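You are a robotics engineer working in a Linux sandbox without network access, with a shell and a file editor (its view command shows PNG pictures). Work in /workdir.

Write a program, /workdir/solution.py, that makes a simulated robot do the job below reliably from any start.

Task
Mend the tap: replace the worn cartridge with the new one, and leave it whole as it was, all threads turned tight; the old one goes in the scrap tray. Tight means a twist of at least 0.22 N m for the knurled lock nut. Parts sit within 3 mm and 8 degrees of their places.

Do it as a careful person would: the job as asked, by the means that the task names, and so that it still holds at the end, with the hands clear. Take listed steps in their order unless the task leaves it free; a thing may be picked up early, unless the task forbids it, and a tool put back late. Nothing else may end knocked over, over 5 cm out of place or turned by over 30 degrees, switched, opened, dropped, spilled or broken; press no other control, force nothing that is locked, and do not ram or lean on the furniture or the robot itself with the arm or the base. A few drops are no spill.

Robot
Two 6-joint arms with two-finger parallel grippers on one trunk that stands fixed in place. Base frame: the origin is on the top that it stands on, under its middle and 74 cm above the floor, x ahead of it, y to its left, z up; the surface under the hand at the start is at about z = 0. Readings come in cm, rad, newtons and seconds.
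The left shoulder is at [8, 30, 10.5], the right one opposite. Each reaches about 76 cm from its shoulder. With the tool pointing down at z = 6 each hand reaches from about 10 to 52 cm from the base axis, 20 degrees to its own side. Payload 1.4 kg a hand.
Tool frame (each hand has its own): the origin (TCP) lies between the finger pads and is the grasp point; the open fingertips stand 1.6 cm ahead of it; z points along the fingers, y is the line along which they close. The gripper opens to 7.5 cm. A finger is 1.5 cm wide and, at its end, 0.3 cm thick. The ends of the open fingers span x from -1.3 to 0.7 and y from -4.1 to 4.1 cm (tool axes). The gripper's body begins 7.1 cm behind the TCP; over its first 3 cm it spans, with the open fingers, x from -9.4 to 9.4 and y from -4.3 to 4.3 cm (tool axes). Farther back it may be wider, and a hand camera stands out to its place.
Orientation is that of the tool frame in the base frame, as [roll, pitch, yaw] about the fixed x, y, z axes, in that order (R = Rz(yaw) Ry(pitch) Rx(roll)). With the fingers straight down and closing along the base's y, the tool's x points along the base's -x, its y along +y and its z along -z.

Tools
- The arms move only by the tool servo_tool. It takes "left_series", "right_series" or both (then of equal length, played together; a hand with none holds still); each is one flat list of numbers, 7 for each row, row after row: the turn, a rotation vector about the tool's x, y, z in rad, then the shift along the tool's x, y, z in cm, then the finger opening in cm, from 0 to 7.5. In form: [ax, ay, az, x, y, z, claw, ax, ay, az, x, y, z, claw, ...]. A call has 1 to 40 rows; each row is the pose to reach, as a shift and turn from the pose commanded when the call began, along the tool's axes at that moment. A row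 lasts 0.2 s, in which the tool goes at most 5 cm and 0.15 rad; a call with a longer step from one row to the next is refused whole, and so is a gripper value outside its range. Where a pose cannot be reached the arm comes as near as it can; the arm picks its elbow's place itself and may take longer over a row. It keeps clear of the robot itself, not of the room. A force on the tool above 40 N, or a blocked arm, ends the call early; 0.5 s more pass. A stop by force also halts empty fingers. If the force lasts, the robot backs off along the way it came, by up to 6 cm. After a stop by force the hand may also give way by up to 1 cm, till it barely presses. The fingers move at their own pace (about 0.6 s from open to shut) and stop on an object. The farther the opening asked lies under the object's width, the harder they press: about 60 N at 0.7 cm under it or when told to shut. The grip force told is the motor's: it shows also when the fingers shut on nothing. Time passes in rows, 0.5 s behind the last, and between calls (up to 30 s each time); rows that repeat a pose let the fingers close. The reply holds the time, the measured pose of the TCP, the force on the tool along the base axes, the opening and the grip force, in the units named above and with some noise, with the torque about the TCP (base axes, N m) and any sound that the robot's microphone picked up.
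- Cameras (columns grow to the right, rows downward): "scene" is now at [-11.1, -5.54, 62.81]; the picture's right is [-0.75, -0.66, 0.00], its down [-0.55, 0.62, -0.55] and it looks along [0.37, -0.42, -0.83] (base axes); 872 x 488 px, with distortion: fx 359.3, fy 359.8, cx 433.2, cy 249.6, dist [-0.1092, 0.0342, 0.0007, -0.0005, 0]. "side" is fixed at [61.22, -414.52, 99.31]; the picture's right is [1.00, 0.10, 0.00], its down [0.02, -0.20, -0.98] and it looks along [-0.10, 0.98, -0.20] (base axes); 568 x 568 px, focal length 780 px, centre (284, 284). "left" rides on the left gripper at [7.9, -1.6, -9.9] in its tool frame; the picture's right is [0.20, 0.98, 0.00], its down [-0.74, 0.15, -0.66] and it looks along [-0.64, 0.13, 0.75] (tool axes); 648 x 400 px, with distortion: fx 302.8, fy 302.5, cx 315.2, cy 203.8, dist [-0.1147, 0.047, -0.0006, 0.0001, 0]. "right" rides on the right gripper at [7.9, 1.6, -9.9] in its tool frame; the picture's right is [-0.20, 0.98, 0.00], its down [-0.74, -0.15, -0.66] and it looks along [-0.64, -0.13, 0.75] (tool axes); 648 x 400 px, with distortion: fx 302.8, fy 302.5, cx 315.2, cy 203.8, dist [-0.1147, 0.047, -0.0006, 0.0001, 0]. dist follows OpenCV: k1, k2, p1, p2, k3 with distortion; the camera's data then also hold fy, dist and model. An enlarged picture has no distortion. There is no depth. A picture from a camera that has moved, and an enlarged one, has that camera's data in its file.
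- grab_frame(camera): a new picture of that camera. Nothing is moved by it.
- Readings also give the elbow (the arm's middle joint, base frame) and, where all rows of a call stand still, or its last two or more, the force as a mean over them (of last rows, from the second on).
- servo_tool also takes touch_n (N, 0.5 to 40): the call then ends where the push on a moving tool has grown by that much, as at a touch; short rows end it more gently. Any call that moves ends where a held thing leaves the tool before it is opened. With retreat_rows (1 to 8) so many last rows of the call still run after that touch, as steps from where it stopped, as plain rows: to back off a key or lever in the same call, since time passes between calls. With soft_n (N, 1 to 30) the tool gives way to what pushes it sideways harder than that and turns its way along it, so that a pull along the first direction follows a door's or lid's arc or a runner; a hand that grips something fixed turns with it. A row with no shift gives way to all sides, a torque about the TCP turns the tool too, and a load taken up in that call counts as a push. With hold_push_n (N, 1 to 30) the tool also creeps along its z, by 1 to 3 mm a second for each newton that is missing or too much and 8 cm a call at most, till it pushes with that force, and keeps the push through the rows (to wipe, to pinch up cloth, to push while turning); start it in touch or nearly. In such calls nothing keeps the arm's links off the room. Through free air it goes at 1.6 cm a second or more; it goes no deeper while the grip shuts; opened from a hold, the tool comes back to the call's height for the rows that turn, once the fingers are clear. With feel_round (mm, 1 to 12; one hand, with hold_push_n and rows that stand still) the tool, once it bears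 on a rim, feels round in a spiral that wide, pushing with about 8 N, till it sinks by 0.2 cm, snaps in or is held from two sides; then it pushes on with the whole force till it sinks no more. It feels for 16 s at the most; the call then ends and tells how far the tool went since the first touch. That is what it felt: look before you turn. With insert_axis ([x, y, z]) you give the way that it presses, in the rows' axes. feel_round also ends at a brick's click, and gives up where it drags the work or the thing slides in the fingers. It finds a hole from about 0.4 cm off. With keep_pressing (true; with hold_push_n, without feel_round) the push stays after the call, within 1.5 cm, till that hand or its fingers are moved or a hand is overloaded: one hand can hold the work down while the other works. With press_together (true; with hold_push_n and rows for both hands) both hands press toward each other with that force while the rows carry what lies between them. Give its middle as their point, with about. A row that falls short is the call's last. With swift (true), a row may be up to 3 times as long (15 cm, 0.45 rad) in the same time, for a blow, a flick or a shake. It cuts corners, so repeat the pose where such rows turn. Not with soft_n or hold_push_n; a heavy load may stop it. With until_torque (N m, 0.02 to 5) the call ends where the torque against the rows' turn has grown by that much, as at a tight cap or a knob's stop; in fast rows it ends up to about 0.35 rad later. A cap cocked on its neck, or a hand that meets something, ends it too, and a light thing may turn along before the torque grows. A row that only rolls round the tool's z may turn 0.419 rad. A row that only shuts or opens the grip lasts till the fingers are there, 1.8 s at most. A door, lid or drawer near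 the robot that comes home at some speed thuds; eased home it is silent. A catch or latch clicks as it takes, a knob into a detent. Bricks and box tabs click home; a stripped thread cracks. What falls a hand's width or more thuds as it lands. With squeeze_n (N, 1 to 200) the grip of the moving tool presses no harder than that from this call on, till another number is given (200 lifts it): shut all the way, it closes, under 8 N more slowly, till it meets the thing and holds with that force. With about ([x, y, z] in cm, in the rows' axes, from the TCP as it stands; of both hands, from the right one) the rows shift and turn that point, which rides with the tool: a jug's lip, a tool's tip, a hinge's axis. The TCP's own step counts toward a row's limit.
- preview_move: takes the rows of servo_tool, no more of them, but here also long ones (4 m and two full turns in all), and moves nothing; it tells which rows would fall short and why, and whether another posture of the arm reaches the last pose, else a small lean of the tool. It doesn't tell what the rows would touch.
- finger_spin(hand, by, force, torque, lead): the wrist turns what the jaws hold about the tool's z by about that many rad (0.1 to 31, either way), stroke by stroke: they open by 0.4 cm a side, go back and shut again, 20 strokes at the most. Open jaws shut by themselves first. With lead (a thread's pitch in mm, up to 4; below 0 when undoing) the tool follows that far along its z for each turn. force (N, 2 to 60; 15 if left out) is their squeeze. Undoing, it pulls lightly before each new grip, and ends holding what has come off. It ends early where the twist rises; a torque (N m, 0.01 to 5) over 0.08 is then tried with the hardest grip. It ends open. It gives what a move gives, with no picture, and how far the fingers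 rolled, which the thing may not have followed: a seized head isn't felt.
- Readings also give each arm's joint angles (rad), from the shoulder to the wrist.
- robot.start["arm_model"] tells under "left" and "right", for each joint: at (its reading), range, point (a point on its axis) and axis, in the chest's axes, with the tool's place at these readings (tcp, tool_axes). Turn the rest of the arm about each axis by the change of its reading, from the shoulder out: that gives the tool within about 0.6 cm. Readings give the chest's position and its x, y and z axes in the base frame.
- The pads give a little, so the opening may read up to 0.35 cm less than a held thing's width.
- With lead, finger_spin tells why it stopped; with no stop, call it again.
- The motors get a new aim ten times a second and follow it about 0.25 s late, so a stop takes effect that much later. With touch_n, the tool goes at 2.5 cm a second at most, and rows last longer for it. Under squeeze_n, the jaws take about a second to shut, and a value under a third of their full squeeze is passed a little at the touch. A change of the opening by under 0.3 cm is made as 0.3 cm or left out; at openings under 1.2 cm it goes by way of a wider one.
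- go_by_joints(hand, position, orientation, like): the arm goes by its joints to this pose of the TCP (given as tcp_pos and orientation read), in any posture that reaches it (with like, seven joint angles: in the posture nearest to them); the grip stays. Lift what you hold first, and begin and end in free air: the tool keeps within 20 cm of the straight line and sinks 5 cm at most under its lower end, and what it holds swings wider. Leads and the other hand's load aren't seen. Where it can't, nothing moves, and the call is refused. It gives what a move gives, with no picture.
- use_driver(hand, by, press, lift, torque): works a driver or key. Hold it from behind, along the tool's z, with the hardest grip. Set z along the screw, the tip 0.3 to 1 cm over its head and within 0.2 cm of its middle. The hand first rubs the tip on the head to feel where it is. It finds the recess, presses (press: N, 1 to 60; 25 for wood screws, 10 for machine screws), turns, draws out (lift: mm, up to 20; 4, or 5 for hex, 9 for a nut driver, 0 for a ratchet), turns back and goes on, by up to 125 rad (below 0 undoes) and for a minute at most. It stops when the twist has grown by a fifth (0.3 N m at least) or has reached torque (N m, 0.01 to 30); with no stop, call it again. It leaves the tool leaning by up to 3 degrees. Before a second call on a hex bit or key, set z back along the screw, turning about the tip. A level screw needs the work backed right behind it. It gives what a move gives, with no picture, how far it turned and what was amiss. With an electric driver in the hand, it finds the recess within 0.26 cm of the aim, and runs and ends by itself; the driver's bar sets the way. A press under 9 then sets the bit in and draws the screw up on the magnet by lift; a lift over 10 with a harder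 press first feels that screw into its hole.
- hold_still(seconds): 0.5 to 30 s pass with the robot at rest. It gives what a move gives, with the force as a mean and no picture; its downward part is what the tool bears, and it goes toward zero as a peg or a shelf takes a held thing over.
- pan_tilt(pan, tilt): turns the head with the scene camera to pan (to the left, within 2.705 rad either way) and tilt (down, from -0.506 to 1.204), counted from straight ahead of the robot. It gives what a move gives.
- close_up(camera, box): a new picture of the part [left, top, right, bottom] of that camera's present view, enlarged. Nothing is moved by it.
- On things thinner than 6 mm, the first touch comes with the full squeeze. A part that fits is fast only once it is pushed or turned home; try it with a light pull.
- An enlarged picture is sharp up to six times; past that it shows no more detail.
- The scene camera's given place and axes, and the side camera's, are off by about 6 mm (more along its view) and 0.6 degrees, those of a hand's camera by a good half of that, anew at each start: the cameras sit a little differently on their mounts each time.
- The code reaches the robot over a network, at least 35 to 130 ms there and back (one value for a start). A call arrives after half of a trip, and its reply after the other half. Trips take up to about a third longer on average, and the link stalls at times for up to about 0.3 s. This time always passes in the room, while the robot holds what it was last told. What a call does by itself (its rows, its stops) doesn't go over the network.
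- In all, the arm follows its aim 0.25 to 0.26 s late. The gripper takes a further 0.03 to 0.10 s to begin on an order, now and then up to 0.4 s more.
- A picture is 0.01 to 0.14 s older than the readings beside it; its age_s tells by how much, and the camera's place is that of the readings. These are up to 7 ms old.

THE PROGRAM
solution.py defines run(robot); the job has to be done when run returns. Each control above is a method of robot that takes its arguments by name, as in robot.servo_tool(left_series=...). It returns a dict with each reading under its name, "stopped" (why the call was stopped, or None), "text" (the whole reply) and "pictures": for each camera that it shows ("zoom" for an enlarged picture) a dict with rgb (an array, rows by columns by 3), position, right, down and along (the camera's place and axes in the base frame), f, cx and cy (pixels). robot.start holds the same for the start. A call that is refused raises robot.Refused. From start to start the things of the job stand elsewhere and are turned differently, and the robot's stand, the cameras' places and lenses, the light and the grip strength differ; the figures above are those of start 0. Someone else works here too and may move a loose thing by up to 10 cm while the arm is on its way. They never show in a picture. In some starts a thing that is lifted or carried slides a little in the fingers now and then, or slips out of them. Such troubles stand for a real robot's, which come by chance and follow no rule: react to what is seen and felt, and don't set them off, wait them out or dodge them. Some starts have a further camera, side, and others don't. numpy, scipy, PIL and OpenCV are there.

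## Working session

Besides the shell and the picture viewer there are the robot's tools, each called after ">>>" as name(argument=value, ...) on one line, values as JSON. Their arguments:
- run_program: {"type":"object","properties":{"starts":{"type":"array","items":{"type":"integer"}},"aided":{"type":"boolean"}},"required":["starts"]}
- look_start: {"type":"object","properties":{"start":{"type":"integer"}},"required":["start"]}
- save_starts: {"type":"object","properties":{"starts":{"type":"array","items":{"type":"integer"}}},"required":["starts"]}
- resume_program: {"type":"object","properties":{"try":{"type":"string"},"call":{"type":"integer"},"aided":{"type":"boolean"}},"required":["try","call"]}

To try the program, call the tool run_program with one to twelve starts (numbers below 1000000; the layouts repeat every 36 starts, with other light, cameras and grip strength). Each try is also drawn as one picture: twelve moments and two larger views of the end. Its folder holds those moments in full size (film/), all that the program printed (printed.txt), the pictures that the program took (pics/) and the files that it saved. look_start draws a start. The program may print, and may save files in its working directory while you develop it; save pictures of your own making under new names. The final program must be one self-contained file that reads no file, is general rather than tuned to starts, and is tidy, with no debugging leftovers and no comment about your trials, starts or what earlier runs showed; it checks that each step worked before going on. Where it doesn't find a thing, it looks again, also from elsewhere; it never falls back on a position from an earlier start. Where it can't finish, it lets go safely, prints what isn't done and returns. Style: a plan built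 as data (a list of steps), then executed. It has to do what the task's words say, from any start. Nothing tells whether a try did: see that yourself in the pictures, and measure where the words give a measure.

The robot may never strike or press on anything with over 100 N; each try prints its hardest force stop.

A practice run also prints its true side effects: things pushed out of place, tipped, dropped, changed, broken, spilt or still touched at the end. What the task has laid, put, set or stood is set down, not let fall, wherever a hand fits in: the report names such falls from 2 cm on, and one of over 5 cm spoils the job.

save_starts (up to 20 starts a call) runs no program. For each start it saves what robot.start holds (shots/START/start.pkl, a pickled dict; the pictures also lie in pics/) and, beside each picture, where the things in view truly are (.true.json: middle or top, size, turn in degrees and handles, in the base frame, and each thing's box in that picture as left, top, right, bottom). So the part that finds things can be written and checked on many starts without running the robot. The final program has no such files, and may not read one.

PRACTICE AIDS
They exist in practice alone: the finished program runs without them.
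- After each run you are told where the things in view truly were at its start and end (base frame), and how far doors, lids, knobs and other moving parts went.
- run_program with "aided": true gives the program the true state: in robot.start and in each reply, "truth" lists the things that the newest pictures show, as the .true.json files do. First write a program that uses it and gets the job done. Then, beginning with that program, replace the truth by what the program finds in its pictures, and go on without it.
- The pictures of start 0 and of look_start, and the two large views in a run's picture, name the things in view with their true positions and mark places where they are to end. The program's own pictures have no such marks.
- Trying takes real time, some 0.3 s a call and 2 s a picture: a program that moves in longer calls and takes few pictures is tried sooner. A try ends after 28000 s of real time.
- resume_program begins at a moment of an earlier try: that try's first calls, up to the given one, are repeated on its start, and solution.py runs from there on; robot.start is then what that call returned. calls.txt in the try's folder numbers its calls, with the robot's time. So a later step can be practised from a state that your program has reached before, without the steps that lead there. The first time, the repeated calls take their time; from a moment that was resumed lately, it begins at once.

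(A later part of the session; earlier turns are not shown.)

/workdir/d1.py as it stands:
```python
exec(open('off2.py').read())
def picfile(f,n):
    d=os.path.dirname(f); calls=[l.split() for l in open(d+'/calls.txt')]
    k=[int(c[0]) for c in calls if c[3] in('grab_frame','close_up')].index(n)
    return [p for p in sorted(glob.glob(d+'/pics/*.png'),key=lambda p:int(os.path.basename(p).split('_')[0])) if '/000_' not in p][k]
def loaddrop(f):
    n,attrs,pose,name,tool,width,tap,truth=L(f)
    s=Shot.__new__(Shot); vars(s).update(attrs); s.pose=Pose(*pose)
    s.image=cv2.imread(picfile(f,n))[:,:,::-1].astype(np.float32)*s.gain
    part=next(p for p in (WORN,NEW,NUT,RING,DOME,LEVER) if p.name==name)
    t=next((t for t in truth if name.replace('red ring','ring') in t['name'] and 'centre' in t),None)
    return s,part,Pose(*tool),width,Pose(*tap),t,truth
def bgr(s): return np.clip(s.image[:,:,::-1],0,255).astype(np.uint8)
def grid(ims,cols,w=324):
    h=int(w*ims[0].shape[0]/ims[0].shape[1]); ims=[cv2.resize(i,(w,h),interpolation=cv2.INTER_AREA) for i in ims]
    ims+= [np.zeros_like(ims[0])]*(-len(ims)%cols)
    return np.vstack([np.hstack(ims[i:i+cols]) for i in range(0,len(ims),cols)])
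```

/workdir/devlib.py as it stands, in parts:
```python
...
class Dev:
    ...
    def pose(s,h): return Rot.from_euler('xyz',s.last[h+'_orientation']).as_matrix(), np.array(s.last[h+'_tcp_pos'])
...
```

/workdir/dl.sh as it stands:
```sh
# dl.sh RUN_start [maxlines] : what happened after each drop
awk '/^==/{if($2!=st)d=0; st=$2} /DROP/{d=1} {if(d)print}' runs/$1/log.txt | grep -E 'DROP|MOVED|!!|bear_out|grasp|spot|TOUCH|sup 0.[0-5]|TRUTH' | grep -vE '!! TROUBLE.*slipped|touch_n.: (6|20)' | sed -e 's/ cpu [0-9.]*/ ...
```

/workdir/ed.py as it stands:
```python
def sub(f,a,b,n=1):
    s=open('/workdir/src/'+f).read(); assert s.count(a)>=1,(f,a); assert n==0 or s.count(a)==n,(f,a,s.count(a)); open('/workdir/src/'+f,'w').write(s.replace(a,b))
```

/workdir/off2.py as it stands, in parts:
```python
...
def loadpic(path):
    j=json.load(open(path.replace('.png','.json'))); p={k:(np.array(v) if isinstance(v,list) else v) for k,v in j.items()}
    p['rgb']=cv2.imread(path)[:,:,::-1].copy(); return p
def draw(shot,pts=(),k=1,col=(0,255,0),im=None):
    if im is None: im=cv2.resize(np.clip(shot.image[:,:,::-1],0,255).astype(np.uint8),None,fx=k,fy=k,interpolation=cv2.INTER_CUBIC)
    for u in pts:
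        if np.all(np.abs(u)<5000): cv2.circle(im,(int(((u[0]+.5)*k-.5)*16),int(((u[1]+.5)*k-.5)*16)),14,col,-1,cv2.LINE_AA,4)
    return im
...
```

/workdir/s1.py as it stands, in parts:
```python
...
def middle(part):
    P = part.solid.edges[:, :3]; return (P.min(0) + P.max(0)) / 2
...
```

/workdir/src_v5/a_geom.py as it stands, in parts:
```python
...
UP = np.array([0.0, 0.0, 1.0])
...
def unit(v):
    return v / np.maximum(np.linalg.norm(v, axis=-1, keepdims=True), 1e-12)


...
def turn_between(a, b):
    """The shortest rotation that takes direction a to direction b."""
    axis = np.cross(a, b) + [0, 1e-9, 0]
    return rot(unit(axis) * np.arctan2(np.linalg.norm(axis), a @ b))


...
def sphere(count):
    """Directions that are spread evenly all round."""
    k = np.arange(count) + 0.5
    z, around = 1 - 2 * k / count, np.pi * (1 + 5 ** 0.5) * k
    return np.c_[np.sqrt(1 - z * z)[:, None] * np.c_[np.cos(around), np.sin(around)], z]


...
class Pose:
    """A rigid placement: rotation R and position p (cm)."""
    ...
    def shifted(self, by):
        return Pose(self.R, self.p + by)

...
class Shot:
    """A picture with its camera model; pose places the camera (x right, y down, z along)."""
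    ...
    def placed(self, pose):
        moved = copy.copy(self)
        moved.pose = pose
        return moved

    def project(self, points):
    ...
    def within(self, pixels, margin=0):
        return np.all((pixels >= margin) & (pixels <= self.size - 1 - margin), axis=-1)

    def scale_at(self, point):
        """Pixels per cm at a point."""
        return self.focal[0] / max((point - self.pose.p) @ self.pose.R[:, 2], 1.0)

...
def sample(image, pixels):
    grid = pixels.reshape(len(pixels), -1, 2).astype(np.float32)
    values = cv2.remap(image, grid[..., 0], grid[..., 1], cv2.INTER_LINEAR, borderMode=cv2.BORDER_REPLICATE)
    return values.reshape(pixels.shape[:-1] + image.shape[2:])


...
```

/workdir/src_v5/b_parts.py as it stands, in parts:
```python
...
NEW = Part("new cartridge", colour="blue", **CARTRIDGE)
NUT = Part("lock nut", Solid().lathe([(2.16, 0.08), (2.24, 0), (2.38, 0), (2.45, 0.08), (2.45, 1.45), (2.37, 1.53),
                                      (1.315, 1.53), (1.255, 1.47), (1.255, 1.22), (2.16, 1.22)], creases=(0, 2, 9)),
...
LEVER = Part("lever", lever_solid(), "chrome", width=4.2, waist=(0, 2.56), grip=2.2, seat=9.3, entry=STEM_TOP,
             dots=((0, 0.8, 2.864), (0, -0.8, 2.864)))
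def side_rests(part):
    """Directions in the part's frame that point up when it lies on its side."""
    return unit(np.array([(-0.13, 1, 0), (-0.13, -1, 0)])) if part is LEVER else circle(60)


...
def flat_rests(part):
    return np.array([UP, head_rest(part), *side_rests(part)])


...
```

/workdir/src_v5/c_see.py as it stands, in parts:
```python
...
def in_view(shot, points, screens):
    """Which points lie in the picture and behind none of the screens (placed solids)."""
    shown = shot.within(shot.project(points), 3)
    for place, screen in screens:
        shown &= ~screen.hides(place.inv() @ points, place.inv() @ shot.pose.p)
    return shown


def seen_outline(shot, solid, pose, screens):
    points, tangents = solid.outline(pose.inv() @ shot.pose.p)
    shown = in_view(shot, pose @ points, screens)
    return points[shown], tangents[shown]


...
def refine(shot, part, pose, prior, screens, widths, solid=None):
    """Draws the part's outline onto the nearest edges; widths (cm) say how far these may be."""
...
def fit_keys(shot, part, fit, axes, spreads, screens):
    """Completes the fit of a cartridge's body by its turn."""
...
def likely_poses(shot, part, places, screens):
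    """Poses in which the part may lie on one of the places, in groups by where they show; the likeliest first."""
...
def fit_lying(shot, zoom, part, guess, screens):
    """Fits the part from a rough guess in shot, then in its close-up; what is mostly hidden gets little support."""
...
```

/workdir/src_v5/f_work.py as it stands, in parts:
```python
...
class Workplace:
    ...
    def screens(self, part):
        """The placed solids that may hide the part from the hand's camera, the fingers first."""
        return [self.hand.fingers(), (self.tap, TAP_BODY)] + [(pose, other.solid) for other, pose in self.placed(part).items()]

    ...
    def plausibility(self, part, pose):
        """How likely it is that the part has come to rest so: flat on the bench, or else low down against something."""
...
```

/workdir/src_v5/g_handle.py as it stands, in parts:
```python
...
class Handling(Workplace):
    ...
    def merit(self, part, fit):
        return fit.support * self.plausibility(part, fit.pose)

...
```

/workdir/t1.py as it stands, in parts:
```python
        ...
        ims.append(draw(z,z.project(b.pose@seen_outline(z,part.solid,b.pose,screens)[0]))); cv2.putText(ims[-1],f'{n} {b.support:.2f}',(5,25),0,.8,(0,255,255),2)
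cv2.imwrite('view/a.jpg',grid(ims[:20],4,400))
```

```bash
cd /workdir && sh dl.sh 027_start43 400 | tail -60
```

```text
 bear_out True [ 33.08 -26.24 1.67] [ 9.31 -6.74 0.04] yaw -2.1 tilt 0.0 TRUE [32.8, -26.7, 1.7] yaw -107.0 tilt 0
 grasp dome at [ 33.13 -26.16 1.89] swivel -0.16 lean [-0. -0.] grip angle 0
518 t743 n15 [-0.08 0.04 7.88] yaw0.06 F [-0.4 -0.2 2.5] t9} row 15 : TOUCH
 TRUTH dome TRUE [23.5, -20.0, 7.5] yaw -100.0 tilt 0
 DROP lever from [-1.36 9.31 8.46] yaw 26.7 tilt 0.9 [ 22.22 -10.31 8.46]
 bear_out False TRUE [8.8, -14.2, 1.7] yaw 80.0 tilt 90
 bear_out False TRUE [8.8, -14.2, 1.7] yaw 80.0 tilt 90
 bear_out False TRUE [8.8, -14.2, 1.7] yaw 80.0 tilt 90
 bear_out False TRUE [8.8, -14.2, 1.7] yaw 80.0 tilt 90
 bear_out False TRUE [8.8, -14.2, 1.7] yaw 80.0 tilt 90
 bear_out False TRUE [8.8, -14.2, 1.7] yaw 80.0 tilt 90
 bear_out False TRUE [8.8, -14.2, 1.7] yaw 80.0 tilt 90
 bear_out False TRUE [8.8, -14.2, 1.7] yaw 80.0 tilt 90
 bear_out False TRUE [8.8, -14.2, 1.7] yaw 80.0 tilt 90
 bear_out True [ 9.93 -6.68 2.35] [-16.15 10.03 1.83] yaw -0.7 tilt 91.7 TRUE [8.8, -14.2, 1.7] yaw 80.0 tilt 90
 grasp lever at [ 7.82 -10.46 2.96] swivel 1.40 lean [29. 0.] grip angle 92
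 fit#762 lever sup 0.53 tap [-16.29 9.97 2.21] yaw -4.3 tilt 91.1 
 fit#768 lever sup 0.43 tap [-16.55 10.14 3.59] yaw 1.7 tilt 92.3 
 fit#769 lever sup 0.38 tap [-16.55 10.14 3.59] yaw 1.5 tilt 92.3 
 spot lever at [ 37. -17. 0.] r 32 swivel 1.20 lean [25. 7.] part tilt 85 room 3.5
 fit#773 lever sup 0.50 tap [13.3 4.66 10.41] yaw -115.2 tilt 86.7 
 fit#774 lever sup 0.51 tap [13.3 4.67 10.41] yaw -115.7 tilt 86.9 
 spot lever at [ 38.5 -24.5 0. ] r 32 swivel 0.90 lean [26. 8.] part tilt 85 room 2.7
 fit#777 lever sup 0.54 tap [15.56 -2.93 10.35] yaw -154.8 tilt 86.0 
 spot lever at [28. -3.5 0. ] r 33 swivel -0.30 lean [26. 7.] part tilt 85 room 2.2
 fit#780 lever sup 0.48 tap [ 5.78 17.58 10.74] yaw -95.1 tilt 94.0 
 fit#781 lever sup 0.47 tap [ 5.79 17.58 10.73] yaw -94.1 tilt 93.8 
 fit#788 lever sup 0.55 tap [ 5.19 17.61 1.77] yaw -151.1 tilt 89.5 
 fit#789 lever sup 0.24 tap [ 5.53 19.14 1.73] yaw -135.4 tilt 91.8 
 bear_out False TRUE [25.3, -0.4, 1.7] yaw -58.0 tilt 90
 bear_out False TRUE [25.3, -0.4, 1.7] yaw -58.0 tilt 90
 bear_out False TRUE [25.3, -0.4, 1.7] yaw -58.0 tilt 90
 bear_out False TRUE [25.3, -0.4, 1.7] yaw -58.0 tilt 90
 bear_out False TRUE [25.3, -0.4, 1.7] yaw -58.0 tilt 90
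 bear_out False TRUE [25.3, -0.4, 1.7] yaw -58.0 tilt 90
 bear_out True [18.45 -7.85 1.57] [-1.6 9.91 1.15] yaw 82.6 tilt 89.2 TRUE [25.3, -0.4, 1.7] yaw -58.0 tilt 90
 grasp lever at [22.36 -9.23 2.34] swivel 0.66 lean [-18. 1.] grip angle 88
 fit#894 lever sup 0.20 tap [-0.97 9.5 1.24] yaw 79.0 tilt 88.7 
 fit#895 lever sup 0.18 tap [-0.93 9.54 -0.15] yaw 91.0 tilt 90.2 
 bear_out False TRUE [25.3, -0.4, 1.7] yaw -58.0 tilt 90
 bear_out False TRUE [25.3, -0.4, 1.7] yaw -58.0 tilt 90
 bear_out False TRUE [25.3, -0.4, 1.7] yaw -58.0 tilt 90
 bear_out False TRUE [25.3, -0.4, 1.7] yaw -58.0 tilt 90
 bear_out False TRUE [25.3, -0.4, 1.7] yaw -58.0 tilt 90
 bear_out False TRUE [25.3, -0.4, 1.7] yaw -58.0 tilt 90
 bear_out False TRUE [25.3, -0.4, 1.7] yaw -58.0 tilt 90
 bear_out False TRUE [25.3, -0.4, 1.7] yaw -58.0 tilt 90
 bear_out False TRUE [25.3, -0.4, 1.7] yaw -58.0 tilt 90
 bear_out True [25. 0.41 1.53] [ 5.01 18.02 1.82] yaw 18.2 tilt 88.7 TRUE [25.3, -0.4, 1.7] yaw -58.0 tilt 90
 grasp lever at [27.97 -1.96 2.63] swivel -0.36 lean [ -0. -17.] grip angle 72
!! TROUBLE the lever can't be picked up
 grasp lever at [27.43 -2.02 2.71] swivel -0.37 lean [12. 3.] grip angle 92
!! TROUBLE the lever can't be picked up
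 grasp lever at [28.35 -1.85 3.05] swivel -0.36 lean [-12. 3.] grip angle 92
!! TROUBLE the lever can't be picked up
 grasp lever at [28.48 -1.49 2.71] swivel -0.36 lean [-0. 23.] grip angle 112
!! TROUBLE the lever can't be picked up
 grasp lever at [27.75 -2.17 2.44] swivel -0.37 lean [ -6. -41.] grip angle 48
!! TROUBLE the lever can't be picked up
!! GAVE UP
```

```bash
cd /workdir && cat > e1.py <<'EOF'
exec(open('d1.py').read())
import io, types
NAMED = {k: v for k, v in globals().items() if isinstance(v, (type, Part))}
class Loader(pickle.Unpickler):
    def persistent_load(s, k): return None if k == "robot" else NAMED[k]
def loadlook(f):
    n,attrs,part,places,J,truth=Loader(open(f,'rb')).load()
    s=Shot.__new__(Shot); vars(s).update(attrs)
    s.image=cv2.imread(picfile(f,n))[:,:,::-1].astype(np.float32)*s.gain
    t=next((t for t in truth if part.name.replace('red ring','ring').replace('lock nut','nut') in t['name'] and 'centre' in t),None)
    return n,s,part,places,J,t
def looks(pattern):
    return sorted(glob.glob(pattern),key=lambda p:(os.path.dirname(p),int(p.split('_')[-1][:-4])))
EOF
cat > e2.py <<'EOF'
exec(open('e1.py').read())
rows=[]
for f in looks('runs/027_start*/look_*.pkl')+looks('runs/034_start*/look_*.pkl'):
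    n,attrs,part,places,J,truth=Loader(open(f,'rb')).load()
    t=next((t for t in truth if part.name.replace('red ring','ring').replace('lock nut','nut') in t['name'] and 'centre' in t),None)
    if t is None or len(places)==0: continue
    s=Shot.__new__(Shot); vars(s).update(attrs); c=np.array(t['centre'])
    near=np.linalg.norm(places[:,:2]-c[:2],axis=1).min()<2.5
    vis=in_view(s,c+1.0*sphere(12),J.screens(part)).mean()
    if near and vis>0.6: rows.append((f,part.name,tuple(t['centre']),t['yaw'],t.get('tilt')))
pickle.dump(rows,open('looks.pkl','wb'))
import collections
print(collections.Counter((r[1],r[4]>10) for r in rows))
print(t)
EOF
python3 e2.py
```

```text
Counter({('lever', True): 167, ('dome', True): 60, ('lock nut', True): 24, ('lever', False): 19, ('worn cartridge', True): 17, ('lock nut', False): 14, ('red ring', False): 13, ('worn cartridge', False): 9, ('dome', False): 8, ('new cartridge', False): 8, ('new cartridge', True): 2, ('red ring', True): 2})
{'name': 'new cartridge', 'centre': [28.8, 12.0, 3.8], 'size': [4.1, 3.5, 7.6], 'yaw': 176.0, 'tilt': 0, 'foot_top_z': [0.0, 7.6]}
```

```bash
cd /workdir && cat > e3.py <<'EOF'
exec(open('e1.py').read())
rows=[r for r in L('looks.pkl') if r[1]=='lever' and r[4]>10]
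seen=collections.Counter(); ims=[]
for f,name,c,yaw,tilt in rows:
    key=(os.path.dirname(f),c); seen[key]+=1
    if seen[key] in (1,2,4):
        n,s,part,places,J,t=loadlook(f); u=s.project(np.array(c)); k=s.scale_at(np.array(c))*7.5
        M=np.array([[300/(2*k),0,150-u[0]*300/(2*k)],[0,300/(2*k),150-u[1]*300/(2*k)]])
        im=cv2.warpAffine(bgr(s),M,(300,300),flags=cv2.INTER_CUBIC); cv2.putText(im,f"{f.split('/')[1][4:]} {n} t{tilt}",(3,15),0,.5,(0,255,255),1); ims.append(im)
print(len(ims),len(seen)); cv2.imwrite('view/a.jpg',grid(ims[:35],7,230))
EOF
python3 e3.py
```

```text
31 13
```

View /workdir/view/a.jpg

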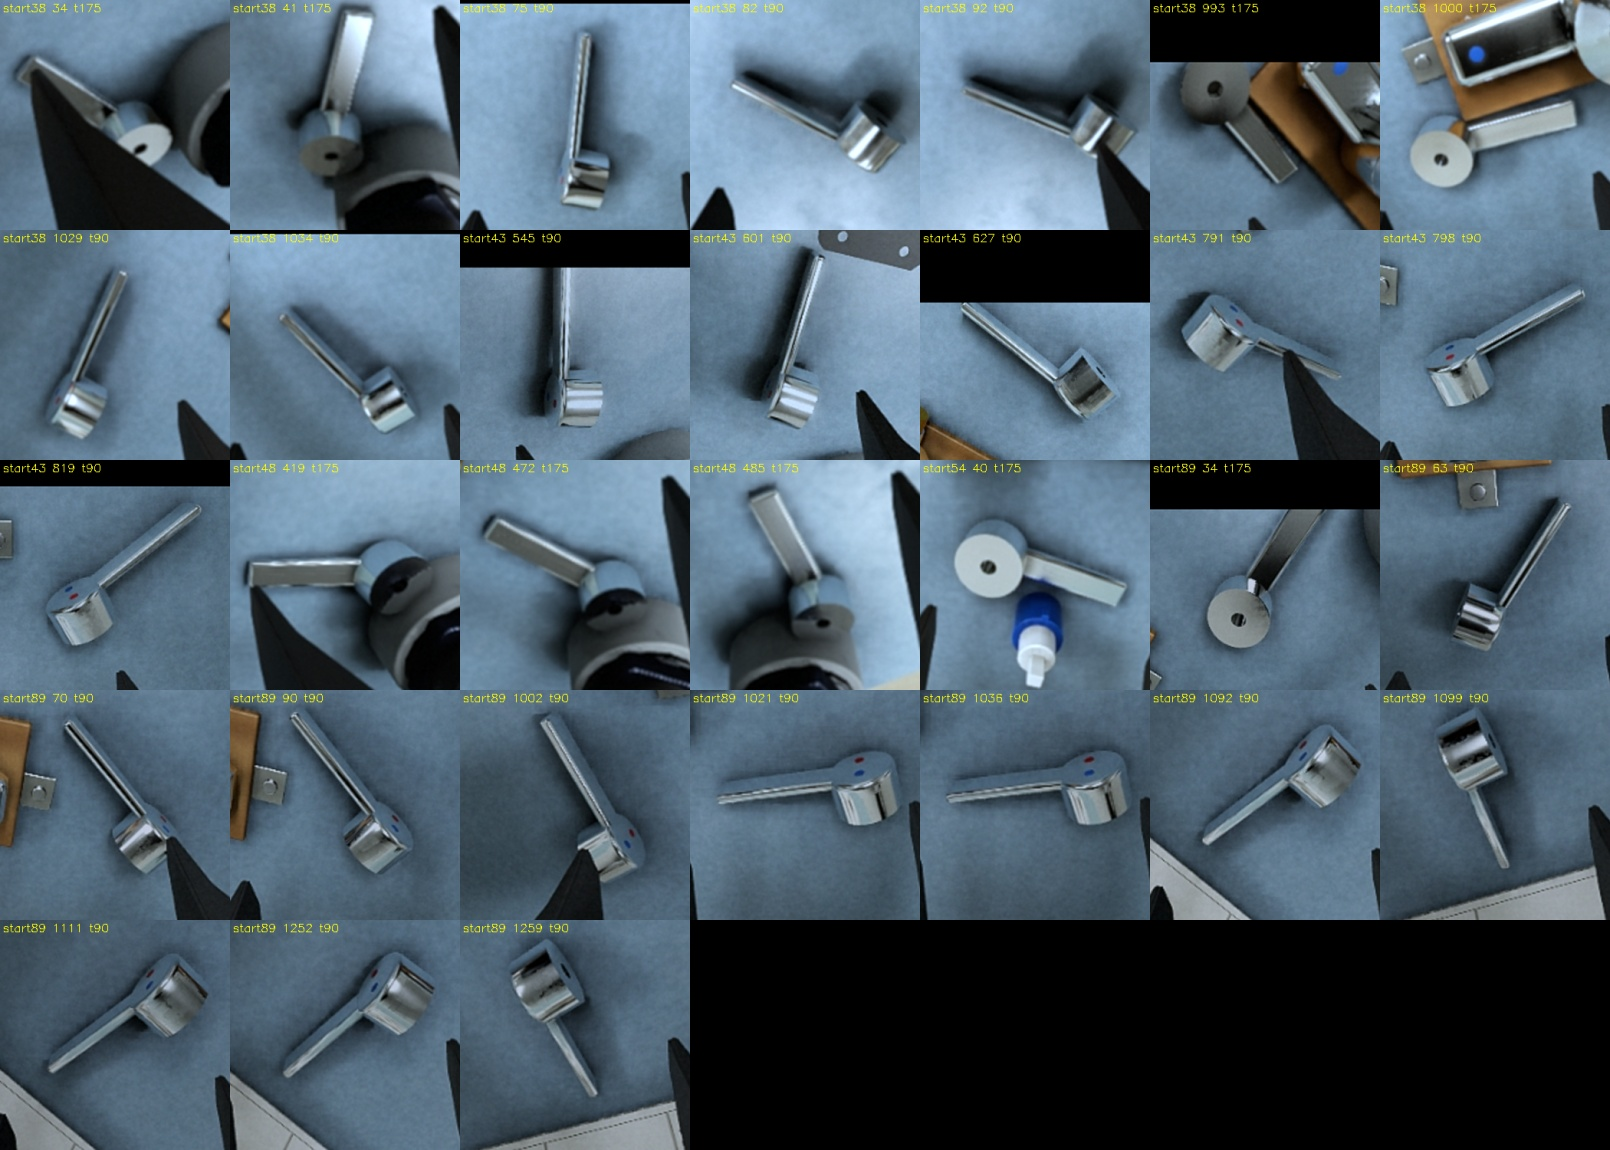

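```bash
cd /workdir && cat > e4.py <<'EOF'
exec(open('e1.py').read())
import time
name=sys.argv[1]; step=int(sys.argv[2])
if len(sys.argv)>3: exec(open(sys.argv[3]).read())
rows=[r for r in L('looks.pkl') if r[1]==name][::step]
out=[]; t0=time.time()
for f,name,c,yaw,tilt in rows:
    n,s,part,places,J,t=loadlook(f); c=np.array(c)
    groups=likely_poses(s,part,places,J.screens(part)); r='--'
    for gi,g in enumerate(groups):
        ok=[k for k,p in enumerate(g) if np.linalg.norm(np.cross(unit(c-s.pose.p),p@part.middle-c))<1.2 and abs(np.degrees(p.tilt)-tilt)<25]
        if ok: r=f'{gi}{ok[0]}'; break
    out.append(r)
print(' '.join(out)); print(len(out),'first',sum(o=='00' for o in out),'group0',sum(o[0]=='0' for o in out),'none',out.count('--'),f'{(time.time()-t0)/len(out):.1f}s')
EOF
cat > v1.py <<'EOF'
_col=coloured
def coloured(image,name):
    if name=='chrome':
        r,g,b=np.moveaxis(image+1,-1,0); y=(r-b)/(r+b+30); return (y>-0.36)&(y<0.15)
    return _col(image,name)
EOF
(python3 e4.py lever 3 & python3 e4.py lever 3 v1.py > o2.txt; wait; cat o2.txt)
```

```text
-- 00 12 03 07 01 -- 04 11 01 -- 10 12 03 01 00 21 00 00 00 00 -- 10 -- -- 00 00 00 00 01 30 02 20 00 00 00 20 04 00 20 00 00 20 00 01 30 06 00 00 00 02 00 00 10 02 20 30 02 00 20 30 00
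62 first 24 group0 39 none 6 3.5s
-- 02 12 13 -- 01 26 -- 11 01 07 01 01 02 00 00 -- 00 00 00 00 30 01 -- -- 00 00 00 10 04 00 04 00 00 10 01 00 14 01 10 00 10 20 10 04 01 05 03 00 00 03 00 00 00 00 10 25 00 01 21 10 00
62 first 22 group0 40 none 6 4.6s
```

```bash
cd /workdir && cat >> e1.py <<'EOF'
def zooms(f,n,s):
    calls={int(c[0]):c[3] for c in (l.split() for l in open(os.path.dirname(f)+'/calls.txt'))}; out=[]; k=n+1
    while calls.get(k)=='close_up': out.append(Shot(loadpic(picfile(f,k)),s.gain).placed(s.pose)); k+=1
    return out
EOF
cat > e5.py <<'EOF'
# cache: for each look the groups, and for each group the zoom that shows it
exec(open('e1.py').read())
half=int(sys.argv[1]); out=[]
for f,name,c,yaw,tilt in L('looks.pkl')[half::2]:
    n,s,part,places,J,t=loadlook(f)
    groups=likely_poses(s,part,places,J.screens(part))
    out.append((f,name,c,yaw,tilt,[[(p.R,p.p) for p in g] for g in groups]))
pickle.dump(out,open(f'groups{half}.pkl','wb'))
EOF
(timeout 570 python3 e5.py 0 & timeout 570 python3 e5.py 1; wait); ls -la groups*.pkl
```

```text
-rw-r--r-- 1 agent agent 618719 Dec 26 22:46 groups0.pkl
-rw-r--r-- 1 agent agent 644304 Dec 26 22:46 groups1.pkl
```

```bash
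cd /workdir && cat > e6.py <<'EOF'
exec(open('e1.py').read())
name=sys.argv[1]; step=int(sys.argv[2])
if len(sys.argv)>3: exec(open(sys.argv[3]).read())
rows=sorted([r for r in L('groups0.pkl')+L('groups1.pkl') if r[1]==name],key=lambda r:(os.path.dirname(r[0]),int(r[0].split('_')[-1][:-4])))[::step]
ims=[]; T=[]; F=[]
for f,name,c,yaw,tilt,groups in rows:
    n,s,part,places,J,t=loadlook(f); c=np.array(c); Z=zooms(f,n,s); screens=J.screens(part); txt=''
    for g in groups:
        g=[Pose(*p) for p in g]; m=g[0]@part.pinch
        zs=[z for z in Z if z.within(z.project(g[0]@part.filling),3).mean()>0.8]
        if not zs: continue
        z=min(zs,key=lambda z:np.linalg.norm(z.project(m)-z.size/2))
        fits=sorted((fit_lying(s,z,part,p,screens) for p in g),key=lambda fit:-J.merit(part,fit))
        b=fits[0]; err=b.pose@part.middle-c; true=np.linalg.norm(np.cross(unit(c-s.pose.p),g[0]@part.middle-c))<2.0
        good=np.linalg.norm(err)<1.2 and abs(np.degrees(b.pose.tilt)-tilt)<12
        (T if true else F).append((J.merit(part,b),good,tilt))
        if true:
            txt+=f' [{b.support:.2f}*{J.plausibility(part,b.pose):.2f} {"ok" if good else "BAD"} {np.linalg.norm(err):.1f}]'
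            if not good or J.merit(part,b)<0.5:
                ims.append(draw(z,z.project(b.pose@seen_outline(z,part.solid,b.pose,screens)[0]))); cv2.putText(ims[-1],f'{n} {b.support:.2f} {good}',(5,25),0,.8,(0,255,255),2)
        else: txt+=f' {J.merit(part,b):.2f}'
    if os.environ.get('V'): print(f.split('/')[1][4:],n,tilt,txt)
T=np.array(T); F=np.array(F)
print('true',len(T),'good',T[:,1].sum(),'merit of good',np.percentile(T[T[:,1]>0,0],[10,25,50,75,90]),'of bad',np.sort(T[T[:,1]==0,0]).round(2))
if len(F): print('false',len(F),np.sort(F[:,0])[::-1][:14].round(2))
if ims: cv2.imwrite(os.environ.get('O','view/a.jpg'),grid(ims[:24],4,400))
EOF
time V=1 python3 e6.py lever 4
```

```text
start38 34 175  0.30 0.54 0.71 0.22 0.48
start38 87 90  0.19 [0.34*0.59 BAD 5.0] [0.00*0.64 BAD 2.8]
start38 186 90  [0.32*1.00 BAD 2.4] 0.43 0.34 0.29 [0.39*0.65 BAD 5.6]
start38 225 90  [0.59*1.00 BAD 2.6] 0.41 0.31
start38 246 90  [0.36*0.60 BAD 4.7]
start38 353 90  [0.44*1.00 BAD 2.2] 0.33 0.25
start38 376 90  0.00 0.33 0.38 0.43 0.46
start38 405 90  0.46 0.32 [0.33*0.66 BAD 2.9]
start38 1034 90  0.62 [0.34*0.66 BAD 3.6]
start43 627 90  0.62 [0.45*1.00 ok 0.7] 0.31 0.28
start43 721 90  [0.87*0.67 ok 0.7] 0.26 0.76
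start43 819 90  0.44 0.53 0.41 0.59 [0.46*0.61 BAD 3.5]
start43 865 90  0.51 0.47 [0.42*0.65 BAD 1.2] 0.53 [0.43*0.65 BAD 5.2]
start43 944 90  0.50 0.68 [0.52*1.00 ok 1.1] 0.57 0.26
start43 1036 90  [0.53*0.68 BAD 1.1] [0.32*0.66 BAD 3.0] 0.35 0.23
start46 50 0  [0.81*1.00 ok 0.4] 0.23 0.22
start48 472 175  0.44 0.29 0.22 [0.42*1.00 BAD 1.1] 0.29
start52 101 0  0.30 0.48 0.38 0.32 0.21
start52 298 0  0.32 0.39 0.33 0.18 0.40
start52 912 0  [0.68*1.00 ok 0.6] 0.52 0.21 0.25 0.34
start89 63 90  [0.56*0.79 BAD 5.5] [0.73*0.57 BAD 7.9] 0.28 0.34 0.44
start89 122 90  [0.57*1.00 ok 1.1] 0.27 0.43 0.43 0.34
start89 146 90  [0.48*0.68 ok 0.4] 0.45
start89 209 90  [0.69*0.67 ok 0.9]
start89 227 90  0.40 0.45 [0.58*1.00 ok 1.2] 0.34 0.40
start89 267 90  0.40 0.12 [0.33*1.00 BAD 0.8]
start89 316 90  [0.72*1.00 ok 0.8]
start89 373 90  0.58 0.51 [0.51*0.67 BAD 0.3] 0.49 0.37
start89 425 90  [0.51*0.67 BAD 0.4]
start89 456 90  [0.56*0.67 BAD 1.0]
start89 504 90  [0.72*1.00 ok 0.8]
start89 565 90  [0.48*1.00 ok 0.5]
start89 622 90  0.56 0.60 [0.49*1.00 ok 0.5] 0.36 0.43
start89 677 90  0.61 [0.64*0.68 BAD 1.1] 0.33 0.42
start89 799 90  [0.74*1.00 ok 1.1] 0.35 0.35 0.47 0.61
start89 837 90  [0.50*1.00 ok 0.9]
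start89 854 90  [0.44*0.88 BAD 5.6] 0.37
start89 894 90  0.61 [0.64*0.67 BAD 1.0] 0.35 0.31
start89 951 90  [0.73*0.67 ok 0.9] 0.38 0.24 0.37 0.46
start89 970 90  [0.47*0.66 BAD 3.0] 0.48 0.43
start89 1021 90  [0.79*0.67 ok 0.9] 0.23
start89 1054 90  [0.76*0.67 ok 1.0] 0.16
start89 1111 90  0.32 0.28 0.33 [0.78*0.67 ok 0.7] 0.29
start89 1134 90  [0.68*0.67 BAD 0.6] 0.00
start89 1163 90  [0.59*0.67 BAD 3.7] 0.28 0.16
start89 1252 90  0.38 0.42 0.45 [0.85*0.67 ok 0.7] 0.28
start89 1587 0  [0.65*1.00 ok 0.5] 0.21 0.21 0.23
true 48 good 21.0 merit of good [0.462 0.492 0.531 0.646 0.723] of bad [0.   0.2  0.21 0.21 0.22 0.22 0.25 0.27 0.28 0.28 0.31 0.32 0.33 0.34 0.34 0.36 0.37 0.38 0.39 0.42 0.42 0.43 0.44 0.44 0.44 0.46 0.59]
false 114 [0.76 0.71 0.68 0.62 0.62 0.61 0.61 0.61 0.6  0.59 0.58 0.57 0.56 0.54]
real	0m47.758s
user	0m49.728s
sys	0m0.895s
```

```bash
cd /workdir && cat > t2.py <<'EOF'
exec(open('e1.py').read())
for s in (-0.13,0.13):
    up=unit(np.array([s,1,0])); h=LEVER.corners@up; print(s,'middle height',(LEVER.middle@up-h.min()).round(2),'handle end',(h[LEVER.corners[:,0]<-9].min()-h.min()).round(2))
EOF
python3 t2.py
python3 - <<'EOF'
from ed import sub
sub('b_parts.py','[(-0.13, 1, 0), (-0.13, -1, 0)]','[(0.13, 1, 0), (0.13, -1, 0)]')
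EOF
cat > v2.py <<'EOF'
def right_colour(shot, part, pose, screens):
    points = pose @ part.filling
    shown = in_view(shot, points, screens)
    return np.sum(coloured(sample(shot.image, shot.project(points)), part.colour) & shown) > (0.04 if part.colour=="chrome" else 0.2) * shown.sum()
EOF
sed -i "s/^half=int(sys.argv\[1\]); out=\[\]/exec(open('v2.py').read()); half=int(sys.argv[1]); out=[]/" e5.py
(timeout 560 python3 e5.py 0 & timeout 560 python3 e5.py 1; wait); ls -la groups*.pkl
```

```text
-0.13 middle height 2.54 handle end 2.33
0.13 middle height 1.66 handle end 0.0
-rw-r--r-- 1 agent agent 629492 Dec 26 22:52 groups0.pkl
-rw-r--r-- 1 agent agent 659797 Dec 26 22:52 groups1.pkl
```

```bash
cd /workdir && cat > v3.py <<'EOF'
exec(open('v2.py').read())
FLAT=[0.02,0.02,0.3,2,2,0.2]
def flattened(shot, part, fit, screens):
    ups, middle = flat_rests(part), fit.pose @ part.middle
    up = fit.pose.R @ ups[np.argmax(ups @ fit.pose.R[2])]
    pose = Pose(turn_between(up, UP), middle) @ fit.pose.shifted(-middle)
    way, height = middle - shot.pose.p, (pose @ part.corners)[:, 2].min()
    if up[2] < np.cos(0.45) or abs(height) > 2: return fit
    pose = pose.shifted(-way * height / way[2])
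    flat = refine(shot, part, pose, (pose, np.eye(3), FLAT), screens, (0.2, 0.12, 0.07, 0.04, 0.03))
    return flat if flat.support > fit.support - 0.05 else fit
def fit_lying(shot, zoom, part, guess, screens):
    spreads = [0.2] * 3 + [1] * 3
    pose = refine(shot, part, guess, (guess, np.eye(3), spreads), screens, (0.3, 0.18)).pose
    fit = refine(zoom, part, pose, (pose, np.eye(3), spreads), screens, (0.2, 0.12, 0.07, 0.04, 0.03))
    fit = fit_keys(zoom, part, fit, np.eye(3), spreads, screens)
    fit = flattened(zoom, part, fit, screens)
    shown = in_view(zoom, fit.pose @ part.filling, screens).mean()
    return fit._replace(support=fit.support * min(0.3 + shown, 1) * right_colour(zoom, part, fit.pose, screens))
EOF
(python3 e6.py lever 2 v2.py > o1.txt & O=view/b.jpg V=1 python3 e6.py lever 2 v3.py > o2.txt; wait; cat o1.txt; cut -c1-110 o2.txt | awk 'NR%2==0'; tail -2 o2.txt)
```

```text
true 101 good 52.0 merit of good [0.496 0.635 0.73  0.785 0.842] of bad [0.17 0.22 0.22 0.23 0.23 0.24 0.24 0.25 0.25 0.25 0.28 0.29 0.3  0.31 0.32 0.32 0.33 0.33 0.33 0.33 0.34 0.35 0.36 0.36 0.36 0.36 0.37 0.37 0.39 0.39 0.4  0.4  0.41 0.41 0.41 0.42 0.42 0.43 0.44
 0.45 0.49 0.51 0.52 0.53 0.55 0.55 0.57 0.67 0.9 ]
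false 246 [0.78 0.78 0.74 0.73 0.72 0.71 0.71 0.7  0.68 0.68 0.68 0.67 0.65 0.65]
start38 75 90  [0.55*1.00 BAD 1.4] 0.59 0.50 0.36
start38 98 90  0.22 [0.44*0.68 BAD 1.3] 0.20
start38 208 90  [0.53*1.00 BAD 1.9] 0.28
start38 236 90  0.29 0.28 0.16 [0.18*1.00 ok 0.7]
start38 341 90  [0.56*1.00 BAD 1.7] 0.30 [0.48*0.66 BAD 5.9] 0.28 0.28
start38 365 90  [0.43*1.00 BAD 1.9] 0.31
start38 388 90  [0.46*0.67 BAD 1.5] [0.62*0.67 BAD 1.8] 0.17
start38 1000 175  [0.90*1.00 BAD 1.6] 0.61
start43 601 90  0.37 [0.69*1.00 ok 0.3] 0.53 0.39 0.44
start43 650 90  0.72 [0.39*0.66 BAD 3.3] 0.23
start43 798 90  [0.53*0.62 BAD 3.2] [0.34*0.66 BAD 3.6]
start43 858 90  [0.77*1.00 ok 0.6] [0.42*0.65 BAD 5.2]
start43 915 90  0.44 0.55 0.50 0.20 0.46
start43 1030 90  [0.77*1.00 ok 0.9]
start43 1058 90  [0.86*1.00 ok 0.9]
start46 1673 0  [0.80*1.00 ok 0.2] 0.56 0.40 0.24 0.25
start48 485 175  0.24 [0.81*1.00 ok 0.5] 0.25 0.13 0.23
start52 270 0  0.50 0.57 0.22 0.03 0.24
start52 549 0  [0.86*1.00 ok 0.3]
start54 40 175  [0.88*1.00 ok 0.6] 0.22 0.44 0.71 0.30
start89 76 90  [0.81*1.00 ok 0.7] 0.37 0.42 0.04 0.22
start89 132 90  [0.74*1.00 ok 0.9] 0.25
start89 167 90  [0.73*0.61 BAD 3.4] 0.54 0.50 0.43 0.38
start89 215 90  0.34 [0.40*1.00 BAD 1.4] 0.28 0.41 0.36
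start89 241 90  0.58 [0.45*1.00 ok 1.0] 0.48 0.41
start89 306 90  [0.76*1.00 ok 0.9] 0.28 0.49 0.25 0.43
start89 330 90  [0.70*1.00 ok 0.7] 0.46 0.27 [0.28*0.87 BAD 3.9] 0.30
start89 414 90  [0.71*1.00 ok 0.7] 0.47 0.39
start89 435 90  0.59 [0.45*0.89 BAD 2.1] 0.44 0.36
start89 494 90  [0.71*1.00 ok 1.0] 0.34 0.33 0.23
start89 528 90  0.54 [0.71*0.61 BAD 3.8] 0.42 0.45 [0.35*0.66 BAD 3.5]
start89 571 90  0.43 [0.60*1.00 ok 0.8] 0.07 0.38 0.28
start89 664 90  [0.57*1.00 ok 0.7] [0.39*0.61 BAD 4.6]
start89 687 90  0.41 [0.36*1.00 BAD 0.5]
start89 827 90  0.39 [0.70*1.00 ok 0.7] 0.52
start89 843 90  0.42 [0.82*1.00 ok 0.8] 0.31 0.37 0.19
start89 869 90  [0.70*1.00 ok 0.8] 0.30 0.47 0.43
start89 904 90  0.77 [0.44*0.88 BAD 2.6]
start89 961 90  [0.74*1.00 ok 0.8] 0.27
start89 982 90  [0.54*0.67 BAD 1.3] 0.33
start89 1036 90  [0.78*1.00 ok 1.0] [0.47*0.62 BAD 3.5] 0.34 0.23
start89 1099 90  [0.66*1.00 ok 0.7] 0.30 0.36
start89 1123 90  0.45 0.50 0.38 [0.72*1.00 ok 0.8] 0.48
start89 1147 90  0.67 [0.83*1.00 ok 0.7] 0.21 0.20 0.31
start89 1200 90  0.49 0.39 [0.85*1.00 ok 0.7] 0.46 0.44
start89 1290 0  [0.77*1.00 ok 0.5] 0.57
true 101 good 58.0 merit of good [0.466 0.693 0.742 0.798 0.839] of bad [0.22 0.22 0.23 0.23 0.24 0.24 0.25 0.
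false 246 [0.78 0.78 0.77 0.75 0.73 0.73 0.72 0.71 0.71 0.7  0.68 0.68 0.67 0.67]
 0.58 0.61 0.67 0.9 ]
false 246 [0.78 0.78 0.77 0.75 0.73 0.73 0.72 0.71 0.71 0.7  0.68 0.68 0.67 0.67]
```

View /workdir/view/b.jpg

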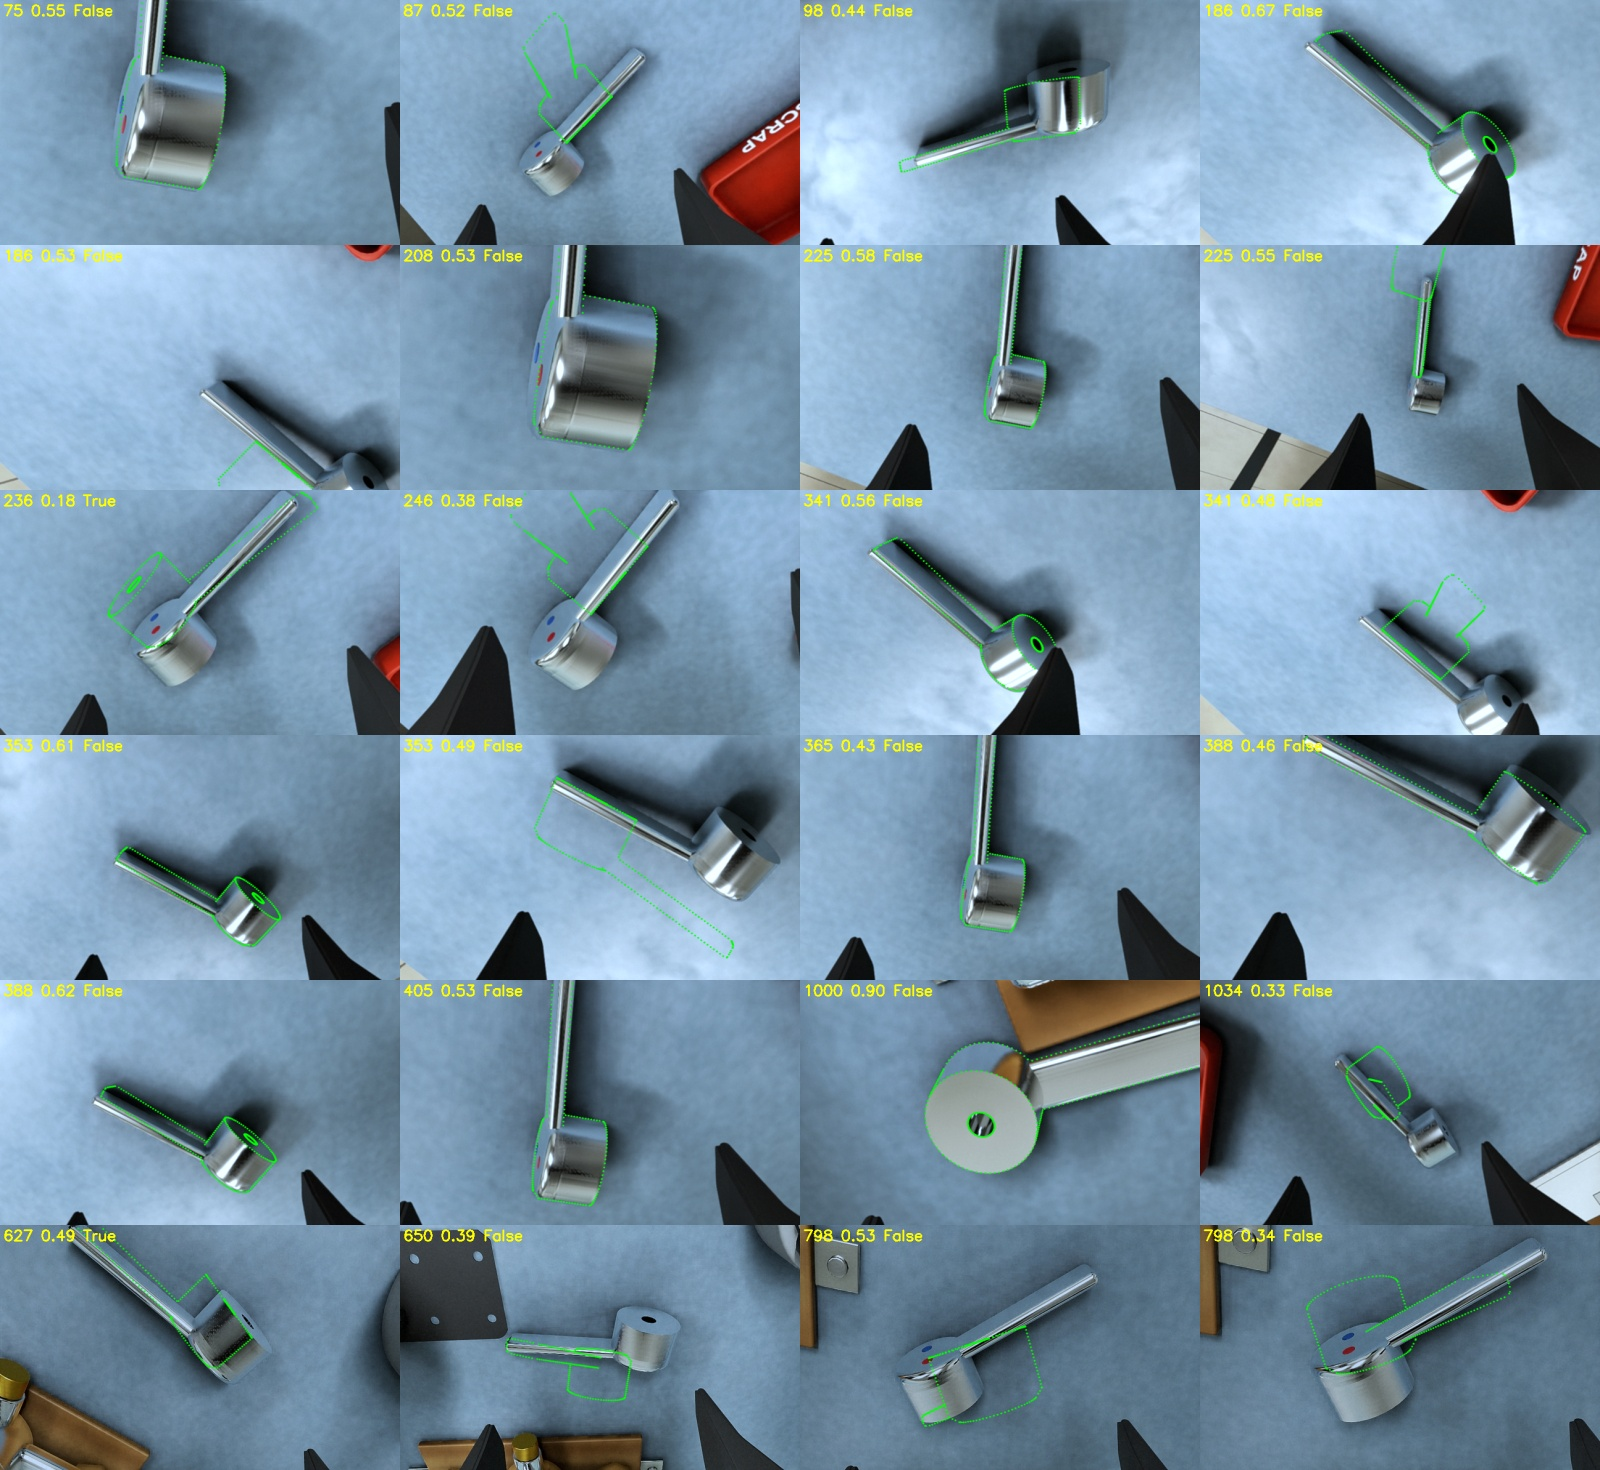

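```bash
cd /workdir && python3 - <<'EOF'
s=open('e6.py').read()
s=s.replace("c=np.array(c); Z","c=np.array(c); c=c+(J.tap.p-min([(23.5,-10,0),(23.5,-20,0),(13.5,10,0)],key=lambda q:np.linalg.norm(J.tap.p-q))); Z")
s=s.replace("            if not good or J.merit(part,b)<0.5:\n                ims","        if (os.environ.get('FALSE') and not true and J.merit(part,b)>0.55) or (not os.environ.get('FALSE') and true and (not good or J.merit(part,b)<0.5)):\n                ims")
s=s.replace("        else: txt+=f' {J.merit(part,b):.2f}'","        if not true: txt+=f' {J.merit(part,b):.2f}'")
open('e6.py','w').write(s)
EOF
FALSE=1 O=view/b.jpg python3 e6.py lever 2 v3.py
```

```text
true 105 good 71.0 merit of good [0.426 0.588 0.729 0.791 0.836] of bad [0.13 0.18 0.22 0.23 0.23 0.23 0.24 0.24 0.25 0.25 0.28 0.28 0.29 0.29 0.3  0.3  0.32 0.33 0.33 0.33 0.34 0.34 0.36 0.36 0.37 0.37 0.39 0.4  0.4  0.4  0.43 0.44 0.45 0.49]
false 242 [0.78 0.78 0.77 0.75 0.73 0.73 0.71 0.71 0.7  0.68 0.67 0.65 0.65 0.61]
```

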